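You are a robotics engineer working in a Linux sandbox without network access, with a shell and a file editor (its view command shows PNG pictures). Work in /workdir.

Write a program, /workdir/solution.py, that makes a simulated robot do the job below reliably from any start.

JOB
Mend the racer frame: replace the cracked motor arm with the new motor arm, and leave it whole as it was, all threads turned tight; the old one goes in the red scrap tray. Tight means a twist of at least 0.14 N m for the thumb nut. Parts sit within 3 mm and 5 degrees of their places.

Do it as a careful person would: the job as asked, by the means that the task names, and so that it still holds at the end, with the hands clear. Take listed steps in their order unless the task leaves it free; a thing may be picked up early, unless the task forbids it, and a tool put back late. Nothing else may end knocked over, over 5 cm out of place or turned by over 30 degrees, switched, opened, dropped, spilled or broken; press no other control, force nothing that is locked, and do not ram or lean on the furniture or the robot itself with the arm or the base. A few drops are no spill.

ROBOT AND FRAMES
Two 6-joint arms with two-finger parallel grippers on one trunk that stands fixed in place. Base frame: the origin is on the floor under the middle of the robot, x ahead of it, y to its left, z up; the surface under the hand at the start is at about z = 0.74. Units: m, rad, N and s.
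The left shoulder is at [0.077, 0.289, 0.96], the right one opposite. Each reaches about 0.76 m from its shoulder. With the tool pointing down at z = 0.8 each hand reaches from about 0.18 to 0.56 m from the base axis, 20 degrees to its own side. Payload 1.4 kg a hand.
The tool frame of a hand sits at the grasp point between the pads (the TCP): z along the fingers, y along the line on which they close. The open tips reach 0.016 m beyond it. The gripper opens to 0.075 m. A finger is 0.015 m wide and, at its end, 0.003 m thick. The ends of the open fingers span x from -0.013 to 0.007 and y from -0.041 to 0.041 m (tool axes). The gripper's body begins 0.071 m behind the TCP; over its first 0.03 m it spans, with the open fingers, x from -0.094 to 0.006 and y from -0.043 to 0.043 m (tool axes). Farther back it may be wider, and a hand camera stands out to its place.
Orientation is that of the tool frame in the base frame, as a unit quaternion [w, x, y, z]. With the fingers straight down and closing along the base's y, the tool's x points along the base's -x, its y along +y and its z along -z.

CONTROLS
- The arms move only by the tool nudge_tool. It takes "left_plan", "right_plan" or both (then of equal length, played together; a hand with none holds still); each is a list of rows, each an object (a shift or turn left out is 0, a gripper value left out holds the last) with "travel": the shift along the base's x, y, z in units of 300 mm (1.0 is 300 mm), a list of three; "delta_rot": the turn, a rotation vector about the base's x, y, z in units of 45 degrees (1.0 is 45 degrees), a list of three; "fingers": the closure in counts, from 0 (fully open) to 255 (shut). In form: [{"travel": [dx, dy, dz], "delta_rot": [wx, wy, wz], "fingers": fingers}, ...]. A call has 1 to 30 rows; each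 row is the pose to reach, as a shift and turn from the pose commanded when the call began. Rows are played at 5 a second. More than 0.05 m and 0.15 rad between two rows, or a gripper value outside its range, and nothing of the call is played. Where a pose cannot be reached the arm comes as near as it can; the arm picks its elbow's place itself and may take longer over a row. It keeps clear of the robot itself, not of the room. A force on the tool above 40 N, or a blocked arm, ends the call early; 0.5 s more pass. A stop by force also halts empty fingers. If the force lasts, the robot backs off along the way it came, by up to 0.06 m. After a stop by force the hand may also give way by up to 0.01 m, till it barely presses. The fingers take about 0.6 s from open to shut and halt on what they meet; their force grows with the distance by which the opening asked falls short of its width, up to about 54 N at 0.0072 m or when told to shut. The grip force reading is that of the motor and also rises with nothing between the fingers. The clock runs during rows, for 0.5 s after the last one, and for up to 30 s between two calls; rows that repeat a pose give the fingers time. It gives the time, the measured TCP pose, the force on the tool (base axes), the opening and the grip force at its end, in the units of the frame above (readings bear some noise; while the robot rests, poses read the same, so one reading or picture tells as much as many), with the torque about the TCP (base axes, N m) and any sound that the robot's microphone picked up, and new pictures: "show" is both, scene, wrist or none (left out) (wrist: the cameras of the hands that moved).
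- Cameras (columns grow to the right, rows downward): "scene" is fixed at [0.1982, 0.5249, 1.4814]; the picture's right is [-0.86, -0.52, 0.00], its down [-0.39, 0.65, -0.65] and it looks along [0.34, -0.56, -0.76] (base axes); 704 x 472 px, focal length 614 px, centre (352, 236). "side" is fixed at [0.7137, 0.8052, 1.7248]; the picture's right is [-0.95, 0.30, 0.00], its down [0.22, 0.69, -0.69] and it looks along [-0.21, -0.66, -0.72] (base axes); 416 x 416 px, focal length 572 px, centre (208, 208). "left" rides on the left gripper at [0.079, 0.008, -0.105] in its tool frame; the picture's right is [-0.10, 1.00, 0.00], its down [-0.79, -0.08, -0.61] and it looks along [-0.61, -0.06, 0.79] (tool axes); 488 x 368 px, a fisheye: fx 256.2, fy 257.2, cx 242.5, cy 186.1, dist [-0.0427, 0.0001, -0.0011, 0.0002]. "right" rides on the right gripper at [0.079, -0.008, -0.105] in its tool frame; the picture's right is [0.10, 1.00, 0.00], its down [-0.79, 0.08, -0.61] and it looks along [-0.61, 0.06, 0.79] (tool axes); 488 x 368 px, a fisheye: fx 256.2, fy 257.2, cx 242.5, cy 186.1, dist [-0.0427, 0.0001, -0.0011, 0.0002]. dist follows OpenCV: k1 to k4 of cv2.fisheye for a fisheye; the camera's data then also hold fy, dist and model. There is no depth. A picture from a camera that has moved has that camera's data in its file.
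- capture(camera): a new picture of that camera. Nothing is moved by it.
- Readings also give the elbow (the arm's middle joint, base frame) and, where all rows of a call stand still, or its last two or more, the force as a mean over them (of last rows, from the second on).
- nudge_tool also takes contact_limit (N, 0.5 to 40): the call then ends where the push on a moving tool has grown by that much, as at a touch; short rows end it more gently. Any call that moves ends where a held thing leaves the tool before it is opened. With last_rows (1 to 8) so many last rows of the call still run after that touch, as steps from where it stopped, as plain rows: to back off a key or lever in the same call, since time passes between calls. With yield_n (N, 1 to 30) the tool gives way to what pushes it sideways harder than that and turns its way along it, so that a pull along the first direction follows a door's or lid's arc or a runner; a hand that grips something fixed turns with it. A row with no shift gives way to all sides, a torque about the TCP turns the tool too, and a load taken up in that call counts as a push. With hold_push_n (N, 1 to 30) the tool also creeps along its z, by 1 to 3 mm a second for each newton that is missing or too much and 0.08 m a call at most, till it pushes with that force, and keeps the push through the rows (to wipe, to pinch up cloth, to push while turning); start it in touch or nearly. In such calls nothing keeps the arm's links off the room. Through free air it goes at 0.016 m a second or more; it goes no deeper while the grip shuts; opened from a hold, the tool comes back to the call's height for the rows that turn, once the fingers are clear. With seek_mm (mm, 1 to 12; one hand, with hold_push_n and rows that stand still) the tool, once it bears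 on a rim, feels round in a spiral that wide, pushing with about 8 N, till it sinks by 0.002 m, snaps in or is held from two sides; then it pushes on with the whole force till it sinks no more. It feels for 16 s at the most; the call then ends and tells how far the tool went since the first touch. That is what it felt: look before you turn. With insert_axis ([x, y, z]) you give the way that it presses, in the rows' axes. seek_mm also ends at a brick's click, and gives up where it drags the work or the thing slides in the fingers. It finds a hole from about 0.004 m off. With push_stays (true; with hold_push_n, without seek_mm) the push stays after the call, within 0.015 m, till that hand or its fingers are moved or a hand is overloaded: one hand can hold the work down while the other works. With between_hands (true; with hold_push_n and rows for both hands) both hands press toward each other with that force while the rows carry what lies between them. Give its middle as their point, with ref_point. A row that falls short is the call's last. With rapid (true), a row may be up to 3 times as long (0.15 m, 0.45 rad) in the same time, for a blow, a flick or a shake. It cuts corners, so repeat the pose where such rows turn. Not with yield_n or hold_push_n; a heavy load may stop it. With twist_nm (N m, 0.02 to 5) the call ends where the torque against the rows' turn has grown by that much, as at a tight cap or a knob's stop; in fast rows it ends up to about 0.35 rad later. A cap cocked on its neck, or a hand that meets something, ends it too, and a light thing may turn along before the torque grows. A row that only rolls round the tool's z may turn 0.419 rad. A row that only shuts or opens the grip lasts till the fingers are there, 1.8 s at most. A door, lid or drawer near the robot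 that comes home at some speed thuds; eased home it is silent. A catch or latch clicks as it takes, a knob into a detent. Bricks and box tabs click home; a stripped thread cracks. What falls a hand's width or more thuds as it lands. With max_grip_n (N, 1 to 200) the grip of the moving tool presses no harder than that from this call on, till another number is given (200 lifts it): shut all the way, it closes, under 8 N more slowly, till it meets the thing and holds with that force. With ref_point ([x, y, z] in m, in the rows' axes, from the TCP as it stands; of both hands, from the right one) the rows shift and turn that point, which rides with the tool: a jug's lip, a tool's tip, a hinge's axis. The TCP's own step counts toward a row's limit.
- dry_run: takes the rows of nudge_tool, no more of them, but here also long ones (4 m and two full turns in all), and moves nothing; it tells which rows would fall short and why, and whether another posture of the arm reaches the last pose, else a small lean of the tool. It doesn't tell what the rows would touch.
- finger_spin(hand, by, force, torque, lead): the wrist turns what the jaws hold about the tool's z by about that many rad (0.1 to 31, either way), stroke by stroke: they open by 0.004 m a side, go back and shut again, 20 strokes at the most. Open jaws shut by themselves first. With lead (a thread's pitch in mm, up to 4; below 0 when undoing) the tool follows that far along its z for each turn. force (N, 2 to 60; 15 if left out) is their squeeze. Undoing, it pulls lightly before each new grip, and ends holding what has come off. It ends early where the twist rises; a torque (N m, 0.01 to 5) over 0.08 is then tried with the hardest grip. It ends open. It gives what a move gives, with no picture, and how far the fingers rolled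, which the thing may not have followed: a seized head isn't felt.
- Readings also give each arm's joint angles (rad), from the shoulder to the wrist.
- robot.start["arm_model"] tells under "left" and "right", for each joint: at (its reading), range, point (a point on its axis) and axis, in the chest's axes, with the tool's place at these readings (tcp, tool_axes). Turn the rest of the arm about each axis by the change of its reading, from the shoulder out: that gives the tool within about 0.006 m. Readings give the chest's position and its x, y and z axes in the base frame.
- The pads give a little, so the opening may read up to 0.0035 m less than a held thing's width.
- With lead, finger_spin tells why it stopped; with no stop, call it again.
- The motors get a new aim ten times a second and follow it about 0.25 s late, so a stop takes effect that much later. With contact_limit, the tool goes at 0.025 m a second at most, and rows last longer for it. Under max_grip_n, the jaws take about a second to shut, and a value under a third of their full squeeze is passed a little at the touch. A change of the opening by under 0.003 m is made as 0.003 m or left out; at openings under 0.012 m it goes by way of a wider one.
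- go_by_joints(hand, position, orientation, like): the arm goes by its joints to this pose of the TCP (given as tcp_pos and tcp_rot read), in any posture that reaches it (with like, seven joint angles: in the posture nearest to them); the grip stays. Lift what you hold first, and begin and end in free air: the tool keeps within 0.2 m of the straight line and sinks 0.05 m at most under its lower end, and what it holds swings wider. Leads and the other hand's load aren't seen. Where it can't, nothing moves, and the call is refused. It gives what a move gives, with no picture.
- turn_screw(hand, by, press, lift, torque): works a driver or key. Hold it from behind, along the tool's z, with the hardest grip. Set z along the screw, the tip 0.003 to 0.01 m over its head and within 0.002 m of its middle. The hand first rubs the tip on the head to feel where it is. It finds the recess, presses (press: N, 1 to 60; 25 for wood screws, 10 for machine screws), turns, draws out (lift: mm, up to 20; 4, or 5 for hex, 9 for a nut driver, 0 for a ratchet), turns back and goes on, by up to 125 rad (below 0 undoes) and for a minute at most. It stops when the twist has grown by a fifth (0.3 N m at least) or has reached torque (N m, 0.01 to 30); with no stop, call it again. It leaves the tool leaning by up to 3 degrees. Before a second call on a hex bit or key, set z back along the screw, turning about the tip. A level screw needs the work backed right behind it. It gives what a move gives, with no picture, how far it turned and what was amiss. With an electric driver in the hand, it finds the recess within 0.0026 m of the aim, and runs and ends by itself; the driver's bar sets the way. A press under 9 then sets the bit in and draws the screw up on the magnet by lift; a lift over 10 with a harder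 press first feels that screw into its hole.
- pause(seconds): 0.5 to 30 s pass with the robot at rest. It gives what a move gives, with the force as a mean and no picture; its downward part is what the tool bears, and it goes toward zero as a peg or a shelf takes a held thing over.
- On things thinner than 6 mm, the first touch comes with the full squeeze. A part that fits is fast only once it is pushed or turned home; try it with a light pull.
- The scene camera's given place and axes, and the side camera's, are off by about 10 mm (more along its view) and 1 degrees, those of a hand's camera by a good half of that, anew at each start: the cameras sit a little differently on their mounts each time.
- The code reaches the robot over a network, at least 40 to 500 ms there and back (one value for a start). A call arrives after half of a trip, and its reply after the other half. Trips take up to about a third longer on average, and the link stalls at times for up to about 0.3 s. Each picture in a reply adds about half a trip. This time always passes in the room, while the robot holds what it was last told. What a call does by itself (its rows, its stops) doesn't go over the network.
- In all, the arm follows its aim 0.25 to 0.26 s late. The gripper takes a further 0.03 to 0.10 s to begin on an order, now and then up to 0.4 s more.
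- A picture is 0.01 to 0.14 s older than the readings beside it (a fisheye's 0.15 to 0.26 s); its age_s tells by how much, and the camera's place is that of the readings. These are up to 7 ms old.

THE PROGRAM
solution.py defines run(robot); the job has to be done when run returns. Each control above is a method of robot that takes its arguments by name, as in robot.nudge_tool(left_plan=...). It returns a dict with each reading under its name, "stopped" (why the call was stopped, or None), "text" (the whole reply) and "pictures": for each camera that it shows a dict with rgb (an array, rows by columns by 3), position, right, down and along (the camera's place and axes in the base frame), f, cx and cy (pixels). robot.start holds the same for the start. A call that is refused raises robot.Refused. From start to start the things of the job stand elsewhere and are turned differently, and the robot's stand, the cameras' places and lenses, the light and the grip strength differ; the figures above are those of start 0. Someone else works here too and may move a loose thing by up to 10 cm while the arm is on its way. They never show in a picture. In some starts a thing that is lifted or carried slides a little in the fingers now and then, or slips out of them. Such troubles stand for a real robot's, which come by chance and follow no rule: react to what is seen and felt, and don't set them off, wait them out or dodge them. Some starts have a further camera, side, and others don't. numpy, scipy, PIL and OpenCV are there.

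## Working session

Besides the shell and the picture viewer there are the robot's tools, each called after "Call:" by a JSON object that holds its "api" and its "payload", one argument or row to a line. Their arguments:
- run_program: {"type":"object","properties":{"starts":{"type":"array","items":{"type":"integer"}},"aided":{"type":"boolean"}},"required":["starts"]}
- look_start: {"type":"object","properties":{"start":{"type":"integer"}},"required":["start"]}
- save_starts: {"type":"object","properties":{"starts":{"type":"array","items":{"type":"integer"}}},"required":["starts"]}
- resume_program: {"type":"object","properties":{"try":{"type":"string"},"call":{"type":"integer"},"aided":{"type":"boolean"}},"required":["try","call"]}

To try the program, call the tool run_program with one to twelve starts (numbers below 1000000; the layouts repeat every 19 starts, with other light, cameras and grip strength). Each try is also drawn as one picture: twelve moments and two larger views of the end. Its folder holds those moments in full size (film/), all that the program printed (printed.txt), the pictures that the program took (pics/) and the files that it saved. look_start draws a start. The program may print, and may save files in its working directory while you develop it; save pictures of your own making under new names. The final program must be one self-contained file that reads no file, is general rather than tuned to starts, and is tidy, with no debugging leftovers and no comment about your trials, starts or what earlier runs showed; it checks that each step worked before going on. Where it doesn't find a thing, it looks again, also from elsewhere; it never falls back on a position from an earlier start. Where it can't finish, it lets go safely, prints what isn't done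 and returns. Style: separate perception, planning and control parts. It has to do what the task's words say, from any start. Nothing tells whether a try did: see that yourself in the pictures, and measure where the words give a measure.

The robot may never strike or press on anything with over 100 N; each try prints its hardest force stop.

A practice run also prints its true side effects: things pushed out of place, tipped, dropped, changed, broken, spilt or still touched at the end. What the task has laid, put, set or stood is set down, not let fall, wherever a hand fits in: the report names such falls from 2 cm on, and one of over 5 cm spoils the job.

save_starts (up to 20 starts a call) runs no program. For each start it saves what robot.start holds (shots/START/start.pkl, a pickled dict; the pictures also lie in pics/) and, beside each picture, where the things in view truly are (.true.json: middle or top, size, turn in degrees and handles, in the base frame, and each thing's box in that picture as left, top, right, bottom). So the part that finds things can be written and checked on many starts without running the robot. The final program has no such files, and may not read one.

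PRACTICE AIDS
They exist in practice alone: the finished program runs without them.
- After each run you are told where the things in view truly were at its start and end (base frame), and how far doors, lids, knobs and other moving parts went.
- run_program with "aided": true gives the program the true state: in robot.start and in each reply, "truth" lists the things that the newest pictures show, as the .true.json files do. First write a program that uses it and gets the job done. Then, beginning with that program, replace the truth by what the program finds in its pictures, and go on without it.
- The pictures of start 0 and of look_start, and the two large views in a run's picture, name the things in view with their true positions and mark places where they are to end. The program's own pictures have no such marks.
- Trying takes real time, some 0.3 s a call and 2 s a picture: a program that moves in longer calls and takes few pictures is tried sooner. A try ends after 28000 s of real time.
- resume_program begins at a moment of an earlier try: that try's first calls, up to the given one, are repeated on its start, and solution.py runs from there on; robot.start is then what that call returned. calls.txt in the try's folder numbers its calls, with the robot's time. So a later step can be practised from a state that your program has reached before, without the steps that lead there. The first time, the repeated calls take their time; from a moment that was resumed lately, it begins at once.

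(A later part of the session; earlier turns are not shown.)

```bash
cd /workdir/dev; cat plan.py bench.py
```

```text
TOOL_DOWN = np.diag([-1.0, 1.0, -1.0])
LEANS, FITTING_LEANS = np.array([10, 0, 20, -10, 30]) * DEG, np.array([10, 0, 20, 30]) * DEG
ROLLING_LEANS = np.array([-35, -25, -12, 0, 15, 30, 40]) * DEG
JOINT_MARGIN = 0.08
FULL_OPENING = 0.075
TRAVEL_HEIGHT = TABLE_HEIGHT + 0.08
LOW_OBSTACLES = 0.045
# The robot keeps its hands in front of its trunk, and in front of or above its plinth.
TRUNK_FRONT, PLINTH_FRONT, PLINTH_TOP = 0.13, 0.18, TABLE_HEIGHT + 0.11
# The hand's camera, its clear line of sight, and the corners of it and of the gripper's body, in the tool's frame.
HAND_EYE = np.array([79, 0, -105]) * MM
SIGHT_LINE = np.array([-0.29, 0, 0.957])
HAND_CORNERS = np.vstack([np.array([(x, side * y, -71) for x, y in ((-94, 43), (-44, 43), (6, 62)) for side in (-1, 0, 1)]) * MM,
                          HAND_EYE + np.array([(x, y, z) for x in (-20, 20) for y in (-28, 0, 28) for z in (-20, 20)]) * MM])


def grip_pose(lean):
    """The tool's pose in a level frame at its fingertips; it leans so that the tips point away from the camera."""
    axes = turn((0, -lean, 0)) @ TOOL_DOWN
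    position = -axes @ (-0.5 * MM, 0, 10 * MM)
    position[2] = (16 * math.cos(lean) + 5.5 * abs(math.sin(lean))) * MM
    return pose(position, axes)


@dataclass
class Hold:
    """How an arm takes a part: the level frame at the fingertips, given in the part's frame, and the fingers' lean."""

    arm: Arm
    part: Part
    frame: np.ndarray
    lean: float
    grip: Grip

    @classmethod
    def upright(cls, arm, part, heading, lean):
        return cls(arm, part, flat_pose(*np.array(part.kind.grip.spot) * MM, heading), lean, part.kind.grip)

    @property
    def heading(self):
        return yaw_of(self.frame)

    @property
    def tool(self):
        return self.frame @ grip_pose(self.lean)

    @property
    def rolling(self):
        return self.grip is not self.part.kind.grip

    def lies(self):
        """Poses in which the hand, heading along x, can bring the part down on a level surface; the most upright first."""
        if not self.rolling:
            return [flat_pose(0, 0, 0, -self.heading)]
        frames = sorted((grip_pose(lean) @ inverse(self.tool) for lean in ROLLING_LEANS), key=tilt_of)
        return [raised(frame, -min(0, carry(frame, self.part.corners())[:, 2].min())) for frame in frames]

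    def low_points(self, frame):
        """Points of the hand and of its camera's line of sight that come close to the table, with the part at a pose."""
        sight = np.linspace(self.frame[:3, 3], carry(self.tool, HAND_EYE), 8)[3:]
        points = carry(frame, np.vstack([carry(self.tool, HAND_CORNERS), sight]))
        return points[points[:, 2] < TABLE_HEIGHT + LOW_OBSTACLES]


def rolling_holds(arm, part):
    """Holds across the core of a toppled part, such that a change of the fingers' lean rolls it toward upright."""
    fall, world = part.kind.fall, part.world
    core = carry(world, np.array(fall.core) * MM + (0, 0, 2 * MM * (part.kind is NUT)))
    room = core[2] - carry(world, part.corners())[:, 2].min() - 3 * MM
    if part.kind.symmetry:
        axes = [world[:3, 0]]
    elif tilt_of(world) < 155 * DEG:
        axes = [unit(np.cross((0, 0, 1), world[:3, 2]))]
    else:
        axes = circle(0, 0, 0, 1, 12)[0][:6]
    for axis, sign, lean in itertools.product(axes, (-1, 1), ROLLING_LEANS):
        ahead = unit(np.cross(sign * axis, (0, 0, 1)))
        level = pose(core, np.column_stack([ahead, sign * axis, np.cross(ahead, sign * axis)]))
        yield Hold(arm, part, inverse(world) @ level @ pose((0, 0, -min(room, 7 * MM))), lean, Grip(fall.core, fall.girth, 25, 6))


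@dataclass
class Sweep:
    """The headings between which a leaning hand can turn about a stud."""

    lean: float
    low: float
    high: float


class Planner:
    """Chooses holds, strokes and parking places that the arms reach without touching anything else."""

    def __init__(self, bench):
        self.bench, self.room, self.used_places, self.failed_tools = bench, None, [], []

    @staticmethod
    def ease(arm, tool, rise=0.015):
        """How far the joints stay from their limits at a tool pose and a little above it; negative if out of reach."""
        joints, reached = arm.joints_for(tool)
        xs, _, zs = carry(arm.chain.tool_at(joints), HAND_CORNERS).T
        if not reached or (xs < np.where(zs < PLINTH_TOP, PLINTH_FRONT, TRUNK_FRONT)).any():
            return -1.0
        above, reached = arm.joints_for(raised(tool, rise), joints)
        return min(map(arm.chain.margin, (joints, above))) - JOINT_MARGIN if reached else -1.0

    def clearance(self, points):
        """How far points lie from what isn't bare table, seen from above."""
        cells = np.round((points[..., :2] - WORK_AREA[0]) / CELL).astype(int)
        return self.room[tuple(np.moveaxis(np.clip(cells, 0, np.array(self.room.shape) - 1), -1, 0))]

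    def fits(self, tool, opening, part=None, frame=None):
        """Whether the open hand stays clear of all things, one of which may be taken to be at another pose."""
        rings = np.array([finger_rings(opening, side, 0) for side in (-1, 1)])
        fingers = np.vstack([(rings[:, :-1] + share * np.diff(rings, axis=1)).reshape(-1, 3) for share in (0, 0.25, 0.5, 0.75)])
        points = carry(tool, np.vstack([fingers, HAND_CORNERS]))
        for thing in self.bench.things:
            if thing is not self.bench.table:
                local = carry(inverse(frame if thing is part else thing.world), points)
                if any((local @ solid.planes[:, :3].T + solid.planes[:, 3]).max(1).min() < -1 * MM for solid in thing.shape):
                    return False
        return points[len(fingers):, 2].min() > TABLE_HEIGHT + 10 * MM

    def rate(self, hold, frames):
        """How well a hold serves with its part at the best of some poses; negative if it doesn't."""
        rated = sorted(((self.ease(hold.arm, frame @ hold.tool), k) for k, frame in enumerate(frames)), reverse=True)
        return next((ease for ease, k in rated
                     if ease > 0 and self.fits(frames[k] @ hold.tool, hold.grip.opening, hold.part, frames[k])), -1.0)

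    def failures(self, tool):
        """How often the fingers have failed to get to a pose like this one."""
        twists = [twist_between(tool, failed, tool[:3, 3]) for failed in self.failed_tools]
        return sum(np.linalg.norm(twist[:3]) < 0.02 and np.linalg.norm(twist[3:]) < 25 * DEG for twist in twists)

    def best(self, holds, frame, goals, drawback):
        """The best of some holds for a part at a pose that also serves at one of the goals, or None."""
        best, best_worth = None, -math.inf
        for hold in holds:
            ease = self.rate(hold, [frame])
            if ease > 0 and len(goals):
                ease = min(ease, self.rate(hold, goals))
            crowded, failures = (self.clearance(hold.low_points(frame)) < 0.012).sum(), self.failures(frame @ hold.tool)
            worth = min(ease, 0.25) - 0.1 * crowded - 0.3 * failures - drawback(hold)
            if ease > 0 and worth > best_worth and not (len(goals) and failures > 1):
                best, best_worth = hold, worth
        return best

    def hold(self, part, arms, frame, goals=(), leans=LEANS):
        """A hold for an upright part at a pose that also serves at one of the goals, by the first arm that has one."""
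        headings = (0, math.pi) if part.kind.symmetry else np.arange(-180, 180, 20) * DEG
        if part.kind is ARM and len(goals):
            headings = [math.pi]  # its holes then lie ahead of the fingers, where the camera shows them well

        def drawback(hold):
            return 0.2 * abs(hold.lean - LEANS[0]) + 0.02 * abs(wrap(yaw_of(frame) + hold.heading))

        holds = ([Hold.upright(arm, part, heading, lean) for lean in leans for heading in headings] for arm in arms)
        return next(filter(None, (self.best(options, frame, goals, drawback) for options in holds)), None)

    def any_hold(self, part):
        """A hold by which a part can be moved to a better place, and brought nearer to upright if it has toppled."""
        arms = self.bench.arms.values()
        if not part.toppled:
            return self.hold(part, arms, part.world) or self.hold(part, arms, part.world, leans=ROLLING_LEANS)
        holds = [hold for arm in arms for hold in rolling_holds(arm, part)]
        return self.best(holds, part.world, (), lambda hold: max(tilt_of(hold.lies()[0]), 12 * DEG) + 0.2 * abs(hold.lean))

    def viewpoint(self, arm, spot, distance, swing, lean):
        """A tool pose from which the hand's camera sees a spot from a distance, turned and leaning about as asked."""
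        x, y = spot[:2] - arm.chain.points[0, :2]
        options = sorted(itertools.product(np.arange(-90, 91, 15), np.arange(-30, 46, 15)),
                         key=lambda option: math.hypot(option[0] - swing, 2 * (option[1] - lean)))
        tools = [flat_pose(*spot, math.atan2(y, x) + swing * DEG) @ pose(rotation=grip_pose(lean * DEG)[:3, :3])
                 @ pose(-HAND_EYE - distance * SIGHT_LINE) for swing, lean in options]
        tools = [raised(tool, max(0, TRAVEL_HEIGHT - carry(tool, (0, 0, 0.016))[2])) for tool in tools]
        return next((tool for tool in tools if self.ease(arm, tool, 0) > 0 and self.fits(tool, FULL_OPENING)), None)

    def sweep(self, arm, seat):
        """The longest stroke about a stud, with no more lean than it takes."""
        headings = np.arange(-90, 91, 5) * DEG
        best = Sweep(0.0, 0.0, 0.0)
        for lean in np.arange(10, 36, 5) * DEG:
            tools = [flat_pose(*carry(seat, (0, 0, 7 * MM)), heading) @ grip_pose(lean) for heading in headings]
            steps = np.diff(np.r_[0, [self.ease(arm, tool, 0.006) > 0 for tool in tools], 0])
            for first, end in zip(np.flatnonzero(steps > 0), np.flatnonzero(steps < 0)):
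                if headings[end - 1] - headings[first] > best.high - best.low + 12 * DEG:
                    best = Sweep(lean, headings[first], headings[end - 1])
        return best

    def bare_places(self, hold, lie):
        """Poses on bare table, not used before, for a held part that lies like this; those near the racer first."""
        spots = np.stack(np.meshgrid(*(np.arange(low, high, 4 * CELL) for low, high in WORK_AREA.T)), -1).reshape(-1, 2)
        spots = spots[np.linalg.norm(spots - hold.arm.chain.points[0, :2], axis=1) < 0.48]
        for used in self.used_places:
            spots = spots[np.linalg.norm(spots - used, axis=1) > 0.02]
        options = []
        for heading in np.arange(-90, 91, 30) * DEG:
            frame = flat_pose(0, 0, TABLE_HEIGHT, heading) @ lie
            spine, low = (spots[:, None] + points[:, :2]
                          for points in (carry(frame, hold.part.along(hold.part.kind.spine)), hold.low_points(frame)))
            free = self.clearance(spine).min(1) * (self.clearance(low) > 0.012).all(1)
            away = np.linalg.norm(spine.mean(1) - self.bench.jig.world[:2, 3], axis=1)
            costs = away - 4 * np.minimum(free, 0.055) + 0.03 * abs(heading)
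            options += [(cost, *spot, heading) for cost, spot in zip(costs[free > 0.036], spots[free > 0.036])]
        return (flat_pose(x, y, TABLE_HEIGHT, heading) @ lie for _, x, y, heading in sorted(options))

    def parking(self, hold, acceptable):
        """A pose at which a held part can be set down, or None."""
        for lie in hold.lies():
            for frame in self.bare_places(hold, lie):
                if self.rate(hold, [frame]) > 0.12 and (hold.rolling or acceptable(frame)):
                    self.used_places.append(frame[:2, 3])
                    return frame
        return None


class Bench:
    """What is known about the things on the table, and the ways to measure them in pictures."""

    def __init__(self, start):
        belief = self.belief = Belief()
        self.arms = {side: Arm(belief, start, side) for side in ("left", "right")}
        self.views = {name: View(picture) for name, picture in start["pictures"].items()}
        self.fixed_cameras = [name for name in self.views if name not in self.arms]
        self.cameras = {name: self.arms[name].camera if name in self.arms else
                        Body(belief, frame=view.reported, covariance=spread((9, 9, 17), 1.2)) for name, view in self.views.items()}
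        self.tables = {name: table_look(view, view.reported) for name, view in self.views.items()}
        self.table = Body(belief, TABLE_SHAPE, flat_pose(0, 0, TABLE_HEIGHT))
        self.jig, self.body = Body(belief, JIG_SHAPE), Body(belief, BODY_SHAPE)
        self.fitted = [Part(belief, ARM) for _ in ARM_SEATS]
        self.nuts = [Part(belief, NUT) for _ in NUT_SEATS]
        self.plate, self.spare, self.tray = Part(belief, PLATE), Part(belief, ARM), Part(belief, TRAY)
        for arm in self.arms.values():
            self.calibrate(arm)
        self.box, self.leaflet = Part(belief, BOX), Body(belief, LEAFLET_SHAPE)
        self.box_fit = 0.6
        self.parts = [*self.fitted, *self.nuts, self.plate, self.spare, self.tray, self.box]

    def calibrate(self, arm):
        """Measure how a hand's camera sits on its mount, from the fingers' outline."""
        view, camera = self.views[arm.side], arm.camera
        arm.fingers.shape = finger_shapes(arm.opening, True)
        backdrop = Body(self.belief, BACKDROP_SHAPE, np.eye(4), camera)
        sighting = Sighting(view, camera, [arm.fingers], [backdrop])
        outline, frames = sighting.outline(), sighting.frames([arm.fingers])
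        span = np.arange(-16, 16.1) * MM
        shifts = np.stack(np.meshgrid(span, span, span[::2] * 2.25), -1).reshape(-1, 3)
        support = outline.support(view.project(outline.seen(frames)[:, None] - shifts)).mean(0)
        change = np.zeros(len(self.belief.doubt))
        change[camera.span][:3] = shifts[(support - 0.003 * ((shifts / MM / MOUNT_ERRORS) ** 2).sum(1)).argmax()]
        sighting.fit(change, (4, 3, 2.5, 1.5, 1.5))

    @property
    def things(self):
        return [thing for thing in (self.table, self.jig, self.body, self.leaflet, *self.parts) if thing.placed]

    @property
    def racer(self):
        return [self.body, self.jig, *(part for part in self.parts if part.parent is self.body)]

    def load_of(self, name):
        """The part in the hand that carries this camera, if there is one."""
        return next((part for part in self.parts if name in self.arms and part.parent is self.arms[name]), None)

    def covers(self, name):
        if name not in self.arms:
            return []
        self.arms[name].fingers.shape = finger_shapes(self.arms[name].opening)
        return [self.arms[name].fingers]

    def overhead(self, name):
        load = [self.load_of(name)] if self.load_of(name) else []
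        return Overhead(self.views[name], self.cameras[name].world, self.tables[name], self.covers(name) + load)

    def sighting(self, name, group):
        return Sighting(self.views[name], self.cameras[name], group, self.things + self.covers(name))

    def find_racer(self, name):
        """Search a picture for the whole racer. Gives whether it was found."""
        score, frame = self.overhead(name).locate(RACER_MARKS, WORK_AREA, np.arange(-90, 90, 5) * DEG)
        self.jig.put(frame, flat_spread(40, 6))
        self.body.put(np.eye(4), flat_spread(0.5, 0.4), self.jig)
        for part, seat in zip(self.fitted, ARM_SEATS):
            part.put(seat, flat_spread(0.4, 0.5), self.body)
        self.plate.put(PLATE_SEAT, flat_spread(0.4, 0.3), self.body)
        for nut, seat in zip(self.nuts, NUT_SEATS):
            nut.put(seat, spread(0.2, 0), self.body)
        return self.register(name)

    def register(self, name):
        """Bring a picture in line with the racer, which may show well away from where it is expected."""
        centre, camera = self.jig.world, self.cameras[name]
        marks = {look: spots for look, spots in RACER_MARKS.items() if look != "green" or self.plate.parent is self.body}
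        _, frame = self.overhead(name).locate(marks, centre[:2, 3] + [[-0.11], [0.11]], yaw_of(centre) + np.arange(-15, 16, 3) * DEG)
        twist = twist_between(np.eye(4), inverse(centre) @ frame, np.zeros(3))
        change = self.belief.explain(self.jig.slope_against(camera), twist, spread(1, 1))
        return self.sighting(name, self.racer).confirm([change], WIDE, 60)

    def find_cracked(self):
        """The fitted arm that bears the red tape, or None if no picture shows it clearly."""
        scores = np.zeros(len(self.fitted))
        for name in self.views:
            overhead = self.overhead(name)
            for k, part in enumerate(self.fitted):
                x, y, z = carry(part.world, (79 * MM, 0, 6 * MM))
                scores[k] = max(scores[k], overhead.layer("red", [x - CELL, x, x + CELL], [y - CELL, y, y + CELL], z - TABLE_HEIGHT, 0).mean())
        if scores.max() < 0.5 or np.sort(scores)[-2] > 0.25:
            return None
        cracked = self.fitted[scores.argmax()]
        cracked.kind, cracked.shape = CRACKED, CRACKED.shape
        return cracked

    def see_racer(self, name, target=None):
        """Measure the racer and what sits on it. Gives whether it shows, with the target in its place."""
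        for part in self.racer[2:]:
            if part.kind is not NUT:
                part.jostle(0.1, 0.2)
        self.body.loosen(flat_spread(0.1, 0.1))
        sighting = self.sighting(name, self.racer)
        return sighting.confirm(least=60) and not (target in self.racer[2:] and sighting.misses(target) and not target.askew)

    def see_load(self, name):
        """Measure how the part in a hand sits: as before, or slid along the pads if that fits clearly better."""
        load, before = self.load_of(name), self.belief.remember()
        pads = inverse(load.state) @ pose((0, 0, 8 * MM))
        steady, slid = self.sighting(name, [load]), self.sighting(name, [load])
        load.loosen(spread(0.05, 0.1), pads)
        steady.confirm()
        unmoved = self.belief.remember()
        self.belief.recall(before)
        load.loosen(spread((3, 0.5, 3), (1, 6, 1)), pads)
        if not (slid.confirm(least=steady.agreeing.sum() + 8) and slid.share > max(0.65, steady.share + 0.12)):
            self.belief.recall(unmoved)

    def observe(self, name, target=None):
        """Update the estimate from a camera's newest picture. Gives whether the target shows where it is expected."""
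        if self.load_of(name):
            self.see_load(name)
        racer_seen = self.see_racer(name, target)
        if target is None or target in self.racer:
            return target is None or racer_seen
        target.jostle(0.7, 1)
        return self.sighting(name, [target]).confirm() or target.askew

    def height_on_racer(self, part):
        return carry(inverse(self.body.world) @ part.world, part.holes().mean(0))[2]

    def parting(self, name):
        """What a picture shows while a hand lifts a part off the racer: its height on the racer, and the racer's over the jig."""
        memory, part = self.belief.remember(), self.load_of(name)
        under = carry(inverse(self.body.world) @ part.world, part.holes().mean(0))
        self.body.loosen(spread((0.7, 0.7, 2.5), (1.5, 1.5, 0.7)))
        for arm in self.fitted:
            if arm.parent is self.body:
                arm.loosen(spread(0.2, (1, 4, 0.3)), pose(arm.holes().mean(0)))
        seen = self.see_racer(name)
        height, lift = self.height_on_racer(part), carry(self.body.state, under)[2] - under[2] if seen else math.inf
        self.belief.recall(memory)
        return height, lift

    def search(self, name, part):
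        """Search a picture for a part that stands on the table. Gives how well it fits, and a rough pose."""
        taken = [other.spot()[:2] for other in self.fitted if other.placed and part is self.spare]

        def allowed(spots, yaw):
            spots = spots + carry(flat_pose(0, 0, 0, yaw), np.array(part.kind.grip.spot) * MM)[:2]
            return np.all([np.linalg.norm(spots - spot, axis=-1) > 15 * MM for spot in taken], axis=0)

        yaws = yaw_of(part.world) + np.arange(-180, 180, 5 * part.kind.symmetry) / part.kind.symmetry * DEG
        return self.overhead(name).locate(part.kind.marks, WORK_AREA, yaws, allowed)

    def find_roughly(self, part, names, least):
        """Note where some pictures show a part on the table, if it fits this well. Gives how well it does."""
        score, frame = max((self.search(name, part) for name in names), key=lambda found: found[0])
        if score > least:
            part.put(frame, flat_spread(5, 5))
        return score

    def follow_box(self):
        """Take the receiver box's place from the fixed cameras, unless they have had a clearly better view of it."""
        self.box_fit = max(self.box_fit, self.find_roughly(self.box, self.fixed_cameras, 0.93 * self.box_fit))

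    def glimpse(self, name):
        return Glimpse(self.views[name], self.cameras[name].world, self.tables[name], self.things, self.covers(name))

    def hunt(self, part, glimpses, middle, reach):
        floors = [thing for thing in (self.table, self.jig, self.tray) if thing.placed]
        return Hunt(part.kind, glimpses, middle, floors, self.things).find(reach)

    def adopt(self, name, part, frame):
        """Take a found pose as a part's; or that pose set level on the floor under it, if a picture bears that out."""
        core, memory = np.array(part.kind.fall.core) * MM, self.belief.remember()
        if part.kind.symmetry == 2 and abs(wrap(yaw_of(frame) - yaw_of(part.world))) > 90 * DEG:
            frame = frame @ flat_pose(0, 0, 0, math.pi)
        part.put(flat_pose(*carry(frame, core)[:2], TABLE_HEIGHT, yaw_of(frame)) @ pose((-core[0], 0, 0)), flat_spread(3, 3))
        part.state = raised(part.state, TRAY_FLOOR * self.in_tray(part) + JIG_FLOOR * part.within(self.jig, JIG_OUTSIDE))
        if tilt_of(frame) < 40 * DEG and abs(offsets(frame, part.state, [core])[1]) < 7 * MM:
            sighting = self.sighting(name, [part])
            if sighting.confirm() and (sighting.share > 0.75 or tilt_of(frame) < 5 * DEG):
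                return
        self.belief.recall(memory)
        part.put(frame, spread(0, 0))
        part.loosen(spread(1.5, 4 if part.kind is NUT else (4, 2, 1)), pose(core))
        if not part.toppled and carry(frame, core)[2] > TABLE_HEIGHT + 0.025 and part.within(self.jig, 1.3 * JIG_OUTSIDE):
            part.attach(self.body)

    def in_tray(self, part):
        return part.placed and self.tray.placed and part.within(self.tray, TRAY_INSIDE)

    def seated(self, part, seat, leeway):
        """Whether a part sits on the racer, in line with a seat and no more than the leeway above it."""
        across, up = offsets(part.state, seat, part.holes())
        return part.parent is self.body and across < 2.5 * MM and up < leeway

    def room(self, names, ignored):
        """For each cell of the work area, the distance to what isn't bare table."""
        xs, ys = (np.arange(low, high, CELL) for low, high in WORK_AREA.T)
        bare = np.max([self.overhead(name).layer("table", xs, ys, 0, 0) for name in names], axis=0)
        bare = np.pad(cv2.medianBlur(bare, 3)[1:-1, 1:-1] > 0.5, 1).astype(np.uint8)
        for part in self.parts:
            if part.placed and part is not ignored:
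                for i, j in np.round((part.spine()[:, :2] - WORK_AREA[0]) / CELL).astype(int):
                    cv2.circle(bare, (int(j), int(i)), 3, 0, -1)
        return cv2.distanceTransform(bare, cv2.DIST_L2, 5) * CELL
```

```bash
cd /workdir/dev; cat shapes.py arm.py kin.py dbg.py x2.py opt.py dv.py
```

```text
MOTOR_AT, PINS_AT, STUDS_AT = 112, (18, 42), (-52, 52)
SEAT_YAWS = [(45 + 90 * k) * DEG for k in range(4)]
ARM_SEATS = [flat_pose(0, 0, 23 * MM, yaw) for yaw in SEAT_YAWS]
PLATE_SEAT = flat_pose(0, 0, 29 * MM)
NUT_SEATS = [flat_pose(x * MM, 0, 33 * MM) for x in STUDS_AT]
THREAD_PITCH, THREAD_TURNS = 1 * MM, 6
TRAY_FLOOR, TRAY_INSIDE = 4 * MM, np.array([88, 58]) * MM
JIG_FLOOR, JIG_OUTSIDE = 6 * MM, np.array([101, 101]) * MM

TABLE_SHAPE = [Block((-1500, 1500), (-1500, 1500), (-20, 0), "table")]
BACKDROP_SHAPE = [Solid(np.array([(x, y, z) for x in (-0.9, 0.9) for y in (-0.9, 0.9) for z in (0.3, 0.31)]), "metal")]
# The jig's sides mirror the table, so only its top face shows.
JIG_SHAPE = [Block((-101.2, 101.2), (-101.2, 101.2), (3.9, 4), "metal"), Block((-36, 36), (-27, 27), (4, 20.5), "unknown"),
             *(Drum(MOTOR_AT * math.cos(yaw), MOTOR_AT * math.sin(yaw), 14.5, (4, 23), "unknown") for yaw in SEAT_YAWS)]
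BODY_SHAPE = [Block((-65, 65), (-22, 22), (20.5, 23), "dark"),
              *(Block((0, 49), (-9, 9), (20.5, 23), "dark", yaw) for yaw in SEAT_YAWS),
              *(Drum(r * math.cos(yaw), r * math.sin(yaw), 1.45, (29, 29.1), "metal") for yaw in SEAT_YAWS for r in PINS_AT),
              *(Drum(x, 0, 5.9, (23, 28.9), "red") for x in STUDS_AT),
              *(Drum(x, 0, 2.4, (28.9, 39.2), "metal") for x in STUDS_AT)]
ARM_SHAPE = [Block((12, MOTOR_AT), (-8, 8), (0, 6), "dark", holes=[(r, 0, 2.9) for r in PINS_AT]),
             Drum(MOTOR_AT, 0, 15, (0, 6), "dark"), Drum(MOTOR_AT, 0, 13, (6, 9.3), "dark"),
             Drum(MOTOR_AT, 0, 14, (9.3, 20.3), "purple"), Drum(MOTOR_AT, 0, 12.5, (20.3, 23.5), "unknown"),
             Drum(MOTOR_AT, 0, 3, (23, 35), "unknown")]
CRACKED_SHAPE = ARM_SHAPE + [Block((47, 69), (-9, 9), (-1, 7), "unknown"), Block((69, 89.6), (-8.5, 8.5), (-0.5, 6.5), "red")]
PLATE_SHAPE = [Block((-65.2, 65.2), (-22, 22), (0, 3.3), "green", holes=[(x, 0, 3.55) for x in STUDS_AT]),
               Block((-16, 16), (-15, 15), (3.3, 20), "green")]
NUT_SHAPE = [Drum(0, 0, 8, (0, 6.5), "unknown"), Drum(0, 0, 10.9, (6.5, 15.6), "shiny"),
             Drum(0, 0, 10.3, (15.6, 16.2), "shiny"), Drum(0, 0, 2.9, (16.1, 16.25), "black")]
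# The nut as it shows from any side, with its hub and both ends of its hole.
LOOSE_NUT_SHAPE = [Drum(0, 0, 6.4, (0, 6.5), "shiny"), Drum(0, 0, 10.6, (6.5, 16), "shiny"),
                   Drum(0, 0, 2.9, (16, 16.1), "black"), Drum(0, 0, 2.9, (-0.1, 0), "black")]
# The room behind the jig in which the leaflet stands.
LEAFLET_SHAPE = [Solid(np.array([(x, y, z) for x, z in ((114, 0), (245, 270), (320, 0)) for y in (-222, 205)]) * MM, "unknown")]
BOX_SHAPE = [Block((-54, 54), (-31.5, 31.5), (0, 32), "unknown")]
TRAY_SHAPE = [Block((-94, 94), (-64.5, 64.5), (0, 3.5), "red"),
              *(Block(xs, (-64.5, 64.5), (0, 28), "red") for xs in ((-94, -88), (88, 94))),
              *(Block((-94, 94), ys, (0, 28), "red") for ys in ((-64.5, -58), (58, 64.5)))]

# Cuts through a finger in the tool's frame, in millimetres: z, near x, far x, thickness.
FINGER_CUTS = [(16, 5.5, -5.3, 2.6), (5, 6, -15.5, 4.1), (-12, 6, -27.6, 7.1), (-46, 6, -64, 21.4)]


def finger_rings(opening, side, grow):
    return [np.array([(x, side * (opening / MM / 2 + y), z + grow) for x, y in
                      ((near + grow, -grow), (near + grow, thick + grow), (far - grow, 2.3), (far - grow, -grow))]) * MM
            for z, near, far, thick in FINGER_CUTS]


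def finger_shapes(opening, exact=False):
    """Both fingers in the tool's frame: exact, or grown a little as a cover for what they hide."""
    solids = [Block((-96, 14), (-80, 80), (-80, -44), "unknown")]
    for side in (-1, 1):
        rings = finger_rings(opening, side, 0.0 if exact else 0.8)
        for low, high in zip(rings, rings[1:]):
            lines = [(low[1], high[1]), (low[3], high[3])] + ([(low[0], low[1]), (low[0], low[3])] if low is rings[0] else [])
            solids.append(Solid(np.vstack([low, high]), "dark" if exact else "unknown", lines if exact else ()))
    return solids


def pairs(points):
    """Points with their mirror images across both level axes."""
    return sorted({(i * x, j * y, z) for x, y, z in points for i in (-1, 1) for j in (-1, 1)})


def ring(radius, z, count=8):
    return [tuple(point) for point in circle(0, 0, z, radius, count)[0]]


@dataclass
class Grip:
    """Where the fingertips take a part, its width there and its height over them, in millimetres."""

    spot: tuple = (0, 0, 0)
    width: float = 0
    height: float = 0
    gap: float = 9  # on each side between it and the open fingers

    @property
    def opening(self):
        return (self.width + 2 * self.gap) * MM


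@dataclass
class Fall:
    """How a part may lie after a fall, in millimetres and degrees."""

    shape: list
    look: str  # how its core stands out in a picture
    core: tuple
    rolls: tuple
    pitches: tuple
    yaw_step: float
    sure: float  # the fit to its pictures that leaves no doubt
    girth: float = 0  # its width at the core, by which it can be rolled upright


@dataclass(eq=False)
class Kind:
    """A kind of thing, in millimetres."""

    name: str
    shape: list
    marks: dict  # spots by which it is recognised from above, by the look they must have
    symmetry: int = 1  # how often it looks the same in a full turn; 0 if it is round
    spine: tuple = (0,)  # places along its x axis that cover its footprint
    holes: tuple = (0,)  # places along its x axis that have to line up when it is fitted
    depth: float = 0  # how far it sinks over its pins or studs
    grip: Grip = field(default_factory=Grip)
    fall: Fall = None


def arm_kind(name, shape, marks):
    fall = Fall(shape + [Drum(MOTOR_AT, 0, 2.5, (23.5, 35), "shiny")], "purple", (MOTOR_AT, 0, 15), (0, -90, 90, -140, 140), (0, -16, 16), 8, 0.5, 28)
    return Kind(name, shape, {"purple": [(MOTOR_AT, 0, 16)], **marks}, 1, (15, 50, 85, 115), PINS_AT, 6, Grip((65, 0, 0), 16, 6), fall)


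RACER_MARKS = {"green": pairs([(0, 0, 49), (30, 0, 33), (30, 14, 33), (45, 17, 33), (60, 17, 33)]),
               "purple": pairs([(79, 79, 39)]),
               "grey": pairs([(35, 35, 29), (0, 50, 6), (25, 80, 6), (85, 30, 6)]),
               "table": pairs([(0, 122, 0), (30, 122, 0), (122, 0, 0), (122, 30, 0)])}
ARM = arm_kind("motor arm", ARM_SHAPE, {"grey": [(x, 0, 5) for x in (26, 32, 52, 60, 68, 76)],
                                        "table": [(x, y, 0) for x in (15, 35, 55) for y in (-18, 18)] + [(0, 0, 0)]})
CRACKED = arm_kind("cracked motor arm", CRACKED_SHAPE, {"grey": [(x, 0, 5) for x in (20, 26, 32, 38)], "red": [(75, 0, 6), (83, 0, 6)]})
PLATE = Kind("clamp plate", PLATE_SHAPE,
             {"green": pairs([(0, 0, 20), (35, 0, 4), (35, 16, 4), (60, 16, 4)]),
              "not green": pairs([(74, 0, 0), (74, 15, 0), (40, 31, 0), (60, 31, 0)])},
             2, (-55, -20, 20, 55), STUDS_AT, 10.5, Grip((0, 0, 7), 30, 13),
             Fall(PLATE_SHAPE, "green", (0, 0, 5), (0, -20, 20), (0, -15, 15), 10, 0.5))
NUT = Kind("thumb nut", NUT_SHAPE, {"grey": ring(6.5, 16), "black": [(0, 0, 16)], "table": ring(26, 0)}, 0,
           grip=Grip((0, 0, 4), 21, 12), fall=Fall(LOOSE_NUT_SHAPE, "edgy", (0, 0, 9), (0, 54, 90, 180), (0,), 20, 0.3, 21))
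TRAY = Kind("scrap tray", TRAY_SHAPE,
            {"red": pairs([(0, 0, 4), (40, 20, 4), (90, 0, 28), (90, 40, 28), (0, 60, 28), (70, 60, 28)]),
             "not red": pairs([(106, 0, 14), (106, 45, 14), (0, 77, 14), (70, 77, 14)])}, 2)
BOX = Kind("receiver box", BOX_SHAPE,
           {"teal": pairs([(0, 23, 30), (22, 23, 30), (45, 23, 30), (46, 0, 30)]), "not teal": pairs([(62, 15, 30), (30, 40, 30)])}, 2)


STEADY_ERRORS = np.array([40, 40, 55, 55, 40, 40]) * 1e-3
PASSING_ERRORS = np.array([5, 5, 7, 7, 5, 5]) * 1e-3
BASE_ERRORS, FINGERTIP_ERRORS = np.full(3, 2 * MM), np.full(3, 4 * MM)
MOUNT_ERRORS = (4, 4, 9)


class Arm:
    """Where a hand truly is: its readings corrected by steady joint offsets, a shifted base and passing errors."""

    def __init__(self, belief, start, side):
        chest = pose(start["chest position"], Rotation.from_matrix(np.array(start["chest axes"]).T).as_matrix())
        self.belief, self.side, self.chain = belief, side, Chain(start["arm_model"][side], chest)
        self.state, self.joints, self.pictured_joints = np.zeros(15), self.chain.zero, self.chain.zero
        belief.enrol(self, np.diag(np.r_[STEADY_ERRORS, BASE_ERRORS, PASSING_ERRORS] ** 2))
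        working = pose((0.45, self.chain.tool[1, 3], TABLE_HEIGHT + 0.04), self.chain.tool[:3, :3])
        jacobian = self.chain.forward(self.chain.solve(working, self.joints)[0])[1]
        belief.impose(belief.rows(self, np.pad(jacobian[:3], ((0, 0), (0, 9)))), np.zeros(3), FINGERTIP_ERRORS)
        self.fingers = Body(belief, frame=np.eye(4), parent=self)
        self.note(start)
        mount = inverse(self.read) @ View(start["pictures"][side]).reported
        self.camera = Body(belief, frame=mount, parent=self, covariance=spread(MOUNT_ERRORS, 0.5))

    def note(self, reply):
        """Take in the readings of a reply; the passing errors change as the arm moves."""
        w, x, y, z = reply[self.side + "_tcp_rot"]
        self.read = pose(reply[self.side + "_tcp_pos"], Rotation.from_quat([x, y, z, w]).as_matrix())
        self.opening = reply[self.side + "_grip_width"]
        joints = self.chain.reconcile(np.array(reply[self.side + "_joint angles"])[MOVING_JOINTS], self.read)
        travel = np.abs(joints - self.joints)
        play, kept = 0.0004 + np.minimum(0.002, travel / 2 + travel.max() / 20), 1.0
        if self.side in reply.get("pictures", {}):
            kept, self.pictured_joints = math.exp(-np.abs(joints - self.pictured_joints).max() / 0.5), joints
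        fade = np.r_[np.ones(9), np.full(6, kept)]
        self.joints, self.state = joints, self.state * fade
        self.belief.restate(self, self.belief.rows(self, np.diag(fade)))
        self.belief.loosen(self, np.diag(np.r_[np.zeros(9), PASSING_ERRORS ** 2 * (1 - kept ** 2) + play ** 2]))

    @staticmethod
    def shifted(state, change):
        return state + change

    @property
    def joint_errors(self):
        return self.state[:6] + self.state[9:]

    def world_at(self, joints):
        return pose(self.state[6:9]) @ self.chain.tool_at(joints + self.joint_errors)

    @property
    def world(self):
        return self.world_at(self.joints)

    def slope(self):
        tool, jacobian = self.chain.forward(self.joints + self.joint_errors)
        about = adjoint(pose(tool[:3, 3] + self.state[6:9]))
        return self.belief.rows(self, about @ np.hstack([jacobian, np.eye(6)[:, :3], jacobian]))

    def joints_for(self, goal, seed=None):
        """The joint readings that put the tool truly at a pose, and whether they do."""
        chain = self.chain.shifted(self.joint_errors)
        return chain.solve(pose(-self.state[6:9]) @ goal, chain.guess(goal) if seed is None else seed)


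MOVING_JOINTS = [0, 1, 3, 4, 5, 6]
ELBOW, LEAST_ELBOW_BEND = 2, 0.66


class Chain:
    """Forward and inverse kinematics of one arm, as its motors read it."""

    def __init__(self, model, chest):
        self.zero = np.array(model["at"])[MOVING_JOINTS]
        self.limits = np.array(model["range"])[MOVING_JOINTS]
        self.limits[ELBOW, 0] = LEAST_ELBOW_BEND
        self.points = carry(chest, np.array(model["point"])[MOVING_JOINTS])
        self.axes = unit(np.array(model["axis"])[MOVING_JOINTS] @ chest[:3, :3].T)
        tool_axes = Rotation.from_matrix(np.array(model["tool_axes"]).T).as_matrix()
        self.tool = chest @ pose(model["tcp"], tool_axes)

    def shifted(self, errors):
        """The same arm with its joints lying off their readings by these errors."""
        other = copy.copy(self)
        other.zero = self.zero - errors
        return other

    def forward(self, joints):
        """The tool's pose, and its twist about the TCP for a unit turn of each joint."""
        rotations = map(turn, self.axes * (joints - self.zero)[:, None])
        frame, axes, points = np.eye(4), np.empty((6, 3)), np.empty((6, 3))
        for i, rotation in enumerate(rotations):
            axes[i], points[i] = frame[:3, :3] @ self.axes[i], carry(frame, self.points[i])
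            frame = frame @ pose(self.points[i] - rotation @ self.points[i], rotation)
        tool = frame @ self.tool
        return tool, np.hstack([np.cross(axes, tool[:3, 3] - points), axes]).T

    def tool_at(self, joints):
        return self.forward(joints)[0]

    def reconcile(self, joints, tool):
        """The joint angles that agree best with the joints' readings and the tool's, both of which are rounded."""
        modelled, jacobian = self.forward(joints)
        gain = jacobian.T @ np.linalg.inv(jacobian @ jacobian.T + spread(0.25, 0.08) / 0.001 ** 2)
        return joints + gain @ twist_between(modelled, tool, modelled[:3, 3])

    def margin(self, joints):
        return min((joints - self.limits[:, 0]).min(), (self.limits[:, 1] - joints).min())

    def within(self, joints):
        return np.clip(joints, self.limits[:, 0] + 0.01, self.limits[:, 1] - 0.01)

    def guess(self, goal):
        """Rough joint angles for a pose: the first and the last joint turned as its bearing and heading ask."""
        bearings = [math.atan2(*(frame[:2, 3] - self.points[0, :2])[::-1]) for frame in (self.tool, goal)]
        swing = wrap(bearings[1] - bearings[0])
        joints = self.zero.copy()
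        joints[0] += swing * np.sign(self.axes[0, 2])
        joints[5] = wrap(joints[5] + (yaw_of(goal) - yaw_of(self.tool) - swing) * np.sign(self.axes[5, 2]))
        return self.within(joints)

    def solve(self, goal, seed):
        """Joint angles for a tool pose, near a seed, and whether they reach it; if not, the position comes first."""
        joints = np.array(seed, float)
        weights = np.array([1, 1, 1, 0.05, 0.05, 0.05])
        low, high = self.limits.T + [[0.02], [-0.02]]
        for _ in range(40):
            tool, jacobian = self.forward(joints)
            error = twist_between(tool, goal, tool[:3, 3]) * weights
            jacobian = jacobian * weights[:, None]
            for _ in range(2):
                step = np.linalg.solve(jacobian.T @ jacobian + 1e-6 * np.eye(6), jacobian.T @ error)
                jacobian = jacobian * ~(((joints <= low) & (step < 0)) | ((joints >= high) & (step > 0)))
            joints = np.clip(joints + step / max(1.0, np.abs(step).max() / 0.3), low, high)
            if np.abs(step).max() < 1e-4:
                break
        return joints, bool(np.linalg.norm(error) < 1e-4)


LOG=open('dbg.txt','w',buffering=1)
def dp(*a): print(*a,file=LOG)
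class SystemExit_(Exception): pass
class Rec:
    def __init__(s,r): s._r=r; s.start=r.start; s.Refused=r.Refused; s.n=0; s.last=r.start; s.pics={}
    def __getattr__(s,name):
        if name.startswith('_'): raise AttributeError(name)
        def f(**kw):
            o=getattr(s._r,name)(**kw); s.n+=1
            if 'clock' in o or 'truth' in o: s.last=o
            s.pics.update(o.get('pictures',{}))
            if o.get('stopped'): dp('   [%d] STOPPED'%s.n,o['stopped'])
            for l in o['text'].split('\n'):
                if l and ('out of reach' in l or not l.startswith(('left','right','chest','clock','taken'))): dp('   [%d] >'%s.n,l[:300])
            return o
        return f
CENTRES={'motor arm':(69.5,0,17.5),'cracked motor arm':(69.5,0,17.5),'clamp plate':(0,0,10),'thumb nut':(0,0,8),'scrap tray':(0,0,14)}
def terr(R,part):
    c=carry(part.world,np.array(CENTRES[part.kind.name])*MM); T=[t for t in R.last.get('truth',[]) if t['name']==part.kind.name]
    if not T: return ''
    t=min(T,key=lambda t:np.linalg.norm(t['centre']-c))
    return ' | %s true %s y%.0f t%.0f err %s'%(part.kind.name[:5],(np.array(t['centre'])*1000-(0,0,740)).round().astype(int),t['yaw'],t.get('tilt',0),(c-t['centre'])/MM)
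def instrument(R,rep):
    B=rep.bench; os.makedirs('snaps',exist_ok=True)
    def wrap_(cls,name,post):
        old=getattr(cls,name)
        def f(self,*a,**k):
            r=old(self,*a,**k); post(self,r,*a,**k); return r
        setattr(cls,name,f)
    def pre(cls,*ns):
        for name in ns:
            def mk(old,name):
                def f(self,*a,**k):
                    dp('[%d] -- %s'%(R.n,name)); return old(self,*a,**k)
                return f
            setattr(cls,name,mk(getattr(cls,name),name))
    pre(Handler,'seek','close_in','take_hold','draw_out','let_go','set_down','park','offer','rest')
    pre(NutDriver,'start_on_thread','run_down','tighten'); pre(Hand,'wait')
    wrap_(NutDriver,'catch_thread',lambda s,r,*a: dp('    catch ->',r))
    wrap_(Bench,'adopt',lambda s,r,name,part,fr: dp('    adopt',fp(part.world),'parent' if part.parent else '',terr(R,part)))
    wrap_(Handler,'hunt',lambda s,r,part,spot,d,reach: dp('[%d]   hunt'%R.n,(spot/MM).round()[:2],d,' '.join('%.2f %s t%.0f;'%(a,(carry(f,np.array(part.kind.fall.core)*MM)/MM-(0,0,740)).round().astype(int),tilt_of(f)/DEG) for a,f in r)))
    wrap_(Planner,'any_hold',lambda s,r,part: dp('    any_hold',r and (r.arm.side,round(yaw_of(part.world@r.frame)/DEG),round(r.lean/DEG),round(tilt_of(r.lies()[0])/DEG))))
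    old_obs=Bench.observe
    LAST=[]
    wrap_(Sighting,'confirm',lambda s,r,*a,**k: LAST.append(sshow(B,s,r)))
    def obs(self,name,target=None):
        before=snap(rep); LAST.clear(); reaches=None; r=old_obs(self,name,target); load=self.load_of(name); A=self.arms[name]
        s='[%d] %s tip %s w%.1f F%s %s'%(R.n,'ok ' if r else 'BAD',fp(A.world@pose((0,0,0.016),TOOL_DOWN))[:4],A.opening/MM,np.array(R.last.get(name+'_force',[0])),' '.join(LAST))
        if load: s+=' held %s'%fp(inverse(self.body.world)@raised(load.world,0.74))+terr(R,load)
        elif isinstance(target,Part): s+=(' h %.2f'%(target.state[2,3]/MM-33) if target.kind is NUT and target.parent else '')+terr(R,target)
        dp(s)
        P=dict(R.pics[name]); P['rgb']=cv2.imencode('.png',np.asarray(P['rgb']))[1]
        pickle.dump((before,snap(rep),name,None if target is None else self.belief.nodes.index(target),reaches,P,R.last.get('truth')),open('snaps/%04d.pkl'%R.n,'wb'))
        return r
    Bench.observe=obs
    wrap_(Bench,'search',lambda s,r,name,part,*a,**k: dp('    search',name,part.kind.name,'%.2f'%r[0],fp(r[1])))
    wrap_(Bench,'register',lambda s,r,name: dp('    register',name,r))
    wrap_(Planner,'hold',lambda s,r,*a,**k: dp('    hold',r and (r.arm.side,round(r.heading/DEG),round(r.lean/DEG))))
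    wrap_(Planner,'sweep',lambda s,r,*a,**k: dp('    sweep',np.array([r.lean,r.low,r.high])/DEG))
    wrap_(Planner,'parking',lambda s,r,*a,**k: dp('    parking',None if r is None else fp(r)))
    wrap_(Bench,'parting',lambda s,r,*a: dp('[%d] height %.1f racer lift %.1f'%(R.n,r[0]/MM,r[1]/MM),[(t['centre'],t.get('tilt')) for t in R.last.get('truth',[]) if t['name']=='racer body']))
    wrap_(Handler,'offer',lambda s,r,*a: dp('    offer ->',np.array(r)/MM))
    wrap_(NutDriver,'stroke',lambda s,r,*a: dp('      turns %.2f'%s.turns))
    RAW=open('raw.pkl','wb')
    old_play=Hand.play
    def play(self,rows,show='wrist',**k):
        old_play(self,rows,show,**k)
        pickle.dump((R.n,self.side,self.aim_joints,self.arm.joints,{k:v for k,v in self.reply.items() if k not in('pictures','text')}),RAW); RAW.flush()
        if show=='none': dp('[%d]     T %s F %s w%.1f g%.0f'%(R.n,self.reply[self.side+'_torque'],self.reply[self.side+'_force'],self.arm.opening/MM,self.reply[self.side+'_gripper_force']))
    Hand.play=play
def run(robot):
    R=Rec(robot); first=0; S=None
    if robot.start['clock']>1:
        cands=[pickle.load(open(f,'rb')) for f in sorted(glob.glob('/workdir/runs/*/step*.pkl'),reverse=True)]
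        S=[c for c in cands if c['clock']==robot.start['clock'] and c['pos']==robot.start['left_tcp_pos']][0]
        R.start=pickle.load(open(S['start'],'rb')); first=S['k']; R.n=S['n']
    else: pickle.dump(robot.start,open('start.pkl','wb'))
    R.pics.update(R.start['pictures'])
    rep=Repair(R); instrument(R,rep)
    if S: unsnap(rep,S['snap'])
    drops=dict(globals().get('DROPS',{}).get(int(os.getcwd().split('start')[-1]) if 'start' in os.getcwd() else -1,{})); old_travel=Hand.travel
    def travel(self,goal,opening=None):
        if self.hold and k in drops:
            up,dx,dy=drops.pop(k); part=self.hold.part; dp('[%d] INJECT DROP'%R.n)
            if up is None: old_travel(self,goal,opening); up=1
            top=pose((dx*MM,dy*MM,up*MM))@self.arm.world; rows=self.rows_along(between(self.arm.world,raised(top,0.02),0.012))
            self.hold=None; m=max(1,round(up/12))
            self.play([(j,None if i<m else (part.kind.grip.width+10)*MM) for i,(j,_) in enumerate(rows[:m+2])]+[(rows[m+1][0],None)]*4)
            part.lose()
            rep.handler.refresh(); dp('[%d] DROPPED'%R.n,[(t['name'],t['centre'],t['yaw'],t.get('tilt')) for t in R.last['truth'] if t['name']==part.kind.name])
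            self.wait(); dp('[%d] DROPPED'%R.n,[(t['name'],t['centre'],t['yaw'],t.get('tilt')) for t in R.last['truth'] if t['name']==part.kind.name])
            if globals().get('STOP_AT_DROP'): raise SystemExit_()
            raise Setback(f"the {part.kind.name} slipped out of the fingers")
        old_travel(self,goal,opening)
    Hand.travel=travel
    for k,(name,step) in list(enumerate(rep.steps()+[('withdraw',rep.withdraw)]))[first:]:
        if k>=globals().get('STOP',99): return
        for attempt in range(globals().get('TRIES',6)):
            if R.n and 'clock' in R.last: pickle.dump(dict(k=k,n=R.n,clock=R.last['clock'],pos=R.last['left_tcp_pos'],snap=snap(rep),start=S['start'] if S else os.path.abspath('start.pkl')),open('step%04d.pkl'%R.n,'wb'))
            dp('[%d] ==== STEP %d %s'%(R.n,k,name))
            try:
                step(); break
            except SystemExit_:
                pickle.dump(dict(k=k,n=R.n,clock=R.last['clock'],pos=R.last['left_tcp_pos'],snap=snap(rep),start=S['start'] if S else os.path.abspath('start.pkl')),open('step%04d.pkl'%R.n,'wb')); return
            except (Setback,robot.Refused) as e:
                dp('[%d] SETBACK'%R.n,e); print('[%d] step %d:'%(R.n,k),e)
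        else:
            print('NOT DONE',name); return
    print('done',R.n)
def run(robot):
    R=Rec(robot); pickle.dump(robot.start,open('start.pkl','wb')); R.pics.update(R.start['pictures'])
    rep=Repair(R); instrument(R,rep); H=rep.handler; B=rep.bench; num=int(os.getcwd().split('start')[-1]); rng=np.random.default_rng(num)
    def tries(name,f,n=4):
        for _ in range(n):
            try: f(); return True
            except (Setback,robot.Refused) as e: dp('[%d] SETBACK'%R.n,e); print('  [%d] %s:'%(R.n,name),e)
        return False
    def truth(part):
        H.refresh(); T=[t for t in R.last['truth'] if t['name']==part.kind.name and not any(np.linalg.norm(carry(p.world,np.array(CENTRES[p.kind.name])*MM)-t['centre'])<0.015 for p in B.parts if p is not part and p.placed and p.kind is part.kind)]
        return ' '.join('%s t%d'%(((np.array(t['centre'])-B.jig.world[:3,3])/MM).round().astype(int),t.get('tilt',0)) for t in T)
    steps=rep.steps(); tries('survey',rep.survey); tries('nut',steps[1][1])
    for part in ORDER(B,num):
        if not tries('fetch',lambda: H.fetch(part)): return
        hand=H.holder(); spot=B.jig.world[:3,3]+(rng.uniform(-0.16,0.05),rng.uniform(-0.06,0.17),0)
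        goal=hand.arm.world.copy(); goal[:2,3]=spot[:2]
        try:
            hand.travel(goal); hand.glide(raised(hand.arm.world,-rng.uniform(0,0.02)))
            hand.hold=None; part.lose(); hand.play([(hand.aim_joints,(part.kind.grip.width+10)*MM)]*8)
        except Setback as e: print('  real',e)
        n0=R.n; s=truth(part); dp('[%d] ==== DROPPED'%R.n,part.kind.name,s); t0=time.process_time()
        ok=tries('recover',lambda: H.put_aside(part))
        print('%s %s [%d..%d] %s -> %s cpu %d'%('ok' if ok else 'FAIL',part.kind.name[:5],n0,R.n,s,terr(R,part)[9:],time.process_time()-t0))
        if not ok: return
ORDER=lambda B,num: [B.nuts[0],B.spare,B.nuts[0]] if num%2 else [B.spare,B.nuts[0],B.spare]
TRIES=5
DROPS={103:{3:(25,0,0)},108:{3:(30,-6,6),5:(None,0,0)},112:{4:(25,0,0)},106:{4:(20,0,-8),6:(None,4,3)},109:{5:(None,5,-6),7:(25,0,0)},101:{6:(None,0,0),8:(35,0,0)}}
import pickle,glob,json,time,sys,os
np.set_printoptions(linewidth=220,suppress=True,precision=1)
U=np.array([MM,MM,MM,DEG,DEG,DEG])
def draw(B,name,sc=2,view=None):
    view=view or B.views[name]; bodies=B.things+B.covers(name)
    back=inverse(B.cameras[name].world); fr=np.array([back@b.world for b in bodies]); ol=Outline(view,[b.shape for b in bodies],fr,len(bodies))
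    im=cv2.resize((255*(view.rgb[:,:,::-1]/255)**0.8).astype(np.uint8),None,fx=sc,fy=sc,interpolation=cv2.INTER_CUBIC)
    if len(ol.points):
        f,cl=ol.match(fr,1.5); g=ol.gaps(fr,f)[0]
        for p,gg,c in zip(view.project(ol.seen(fr)),g,cl):
            x,y=np.round((p+.5)*sc-.5).astype(int); im[max(y,0):y+1+(sc>1),max(x,0):x+1+(sc>1)]=(0,255,255) if abs(gg)<1 and c>.3 else (0,0,255)
    return im
def names(B):
    n={B.jig:'jig',B.body:'body',B.plate:'plate',B.spare:'new',B.tray:'tray',B.table:'table'}
    n.update({p:'crk' if p.kind is CRACKED else 'a%d'%k for k,p in enumerate(B.fitted)}); n.update({p:'n%d'%k for k,p in enumerate(B.nuts)})
    return n
def sshow(B,S,ok):
    n=names(B); g=S.group
    s=('' if ok else '!')+('racer' if len(g)>1 else n.get(g[0],'?'))+' %d/%d'%(S.agreeing.sum(),S.expected.sum())
    if len(g)>1: s+=' ('+' '.join('%s %d/%d'%(n[b],a,e) for b,a,e in zip(g,S.agreeing,S.expected) if e and n[b] in ('n0','n1','new','plate','crk'))+')'
    return s
def fp(fr): return np.r_[fr[:3,3]/MM-(0,0,740),yaw_of(fr)/DEG,tilt_of(fr)/DEG]
def snap(rep):
    B=rep.bench; nodes=B.belief.nodes; ix=lambda n: None if n is None else nodes.index(n); H=rep.handler.hands
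    return dict(doubt=B.belief.doubt.copy(),nodes=[{k:(ix(v) if k=='parent' else v.name if k=='kind' else v) for k,v in n.__dict__.items() if k in ('state','parent','placed','kind','joints','pictured_joints','read','opening')} for n in nodes],
      hands={s:(h.aim_joints,h.resting,h.hold and (ix(h.hold.part),h.hold.frame,h.hold.lean,h.hold.rolling and dict(h.hold.grip.__dict__))) for s,h in H.items()},cracked=ix(rep.cracked),seat=rep.seat,turns=[d.turns for d in rep.drivers],sweeps=[d.sweep and (d.sweep.lean,d.sweep.low,d.sweep.high) for d in rep.drivers],squeezing={s:h.squeezing for s,h in H.items()},used=list(rep.handler.planner.used_places),failed=list(rep.handler.planner.failed_tools))
def unsnap(rep,S):
    B=rep.bench; nodes=B.belief.nodes; B.belief.doubt=np.pad(S['doubt'],(0,len(B.belief.doubt)-len(S['doubt']))); K={k.name:k for k in (ARM,CRACKED,NUT,PLATE,TRAY,BOX)}
    for n,d in zip(nodes,S['nodes']):
        for k,v in d.items(): setattr(n,k,(None if v is None else nodes[v]) if k=='parent' else K[v] if k=='kind' else v)
        if 'kind' in d: n.shape=n.kind.shape
    for s,(aim,r,hold) in S['hands'].items():
        h=rep.handler.hands[s]; h.aim_joints,h.resting=aim,r; h.hold=hold and (Hold.upright(h.arm,nodes[hold[0]],*hold[1:]) if len(hold)==3 else Hold(h.arm,nodes[hold[0]],hold[1],hold[2],Grip(**hold[3]) if hold[3] else nodes[hold[0]].kind.grip))
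    rep.cracked=None if S['cracked'] is None else nodes[S['cracked']]; rep.seat=S['seat']
    for d,t in zip(rep.drivers,S.get('turns',(0,0))): d.turns=t
    for d,t in zip(rep.drivers,S.get('sweeps',(None,None))): d.sweep=t and Sweep(*t)
    rep.handler.planner.used_places=list(S.get('used',[])); rep.handler.planner.failed_tools=list(S.get('failed',[]))
    for s,q in S.get('squeezing',{}).items(): rep.handler.hands[s].squeezing=q
```

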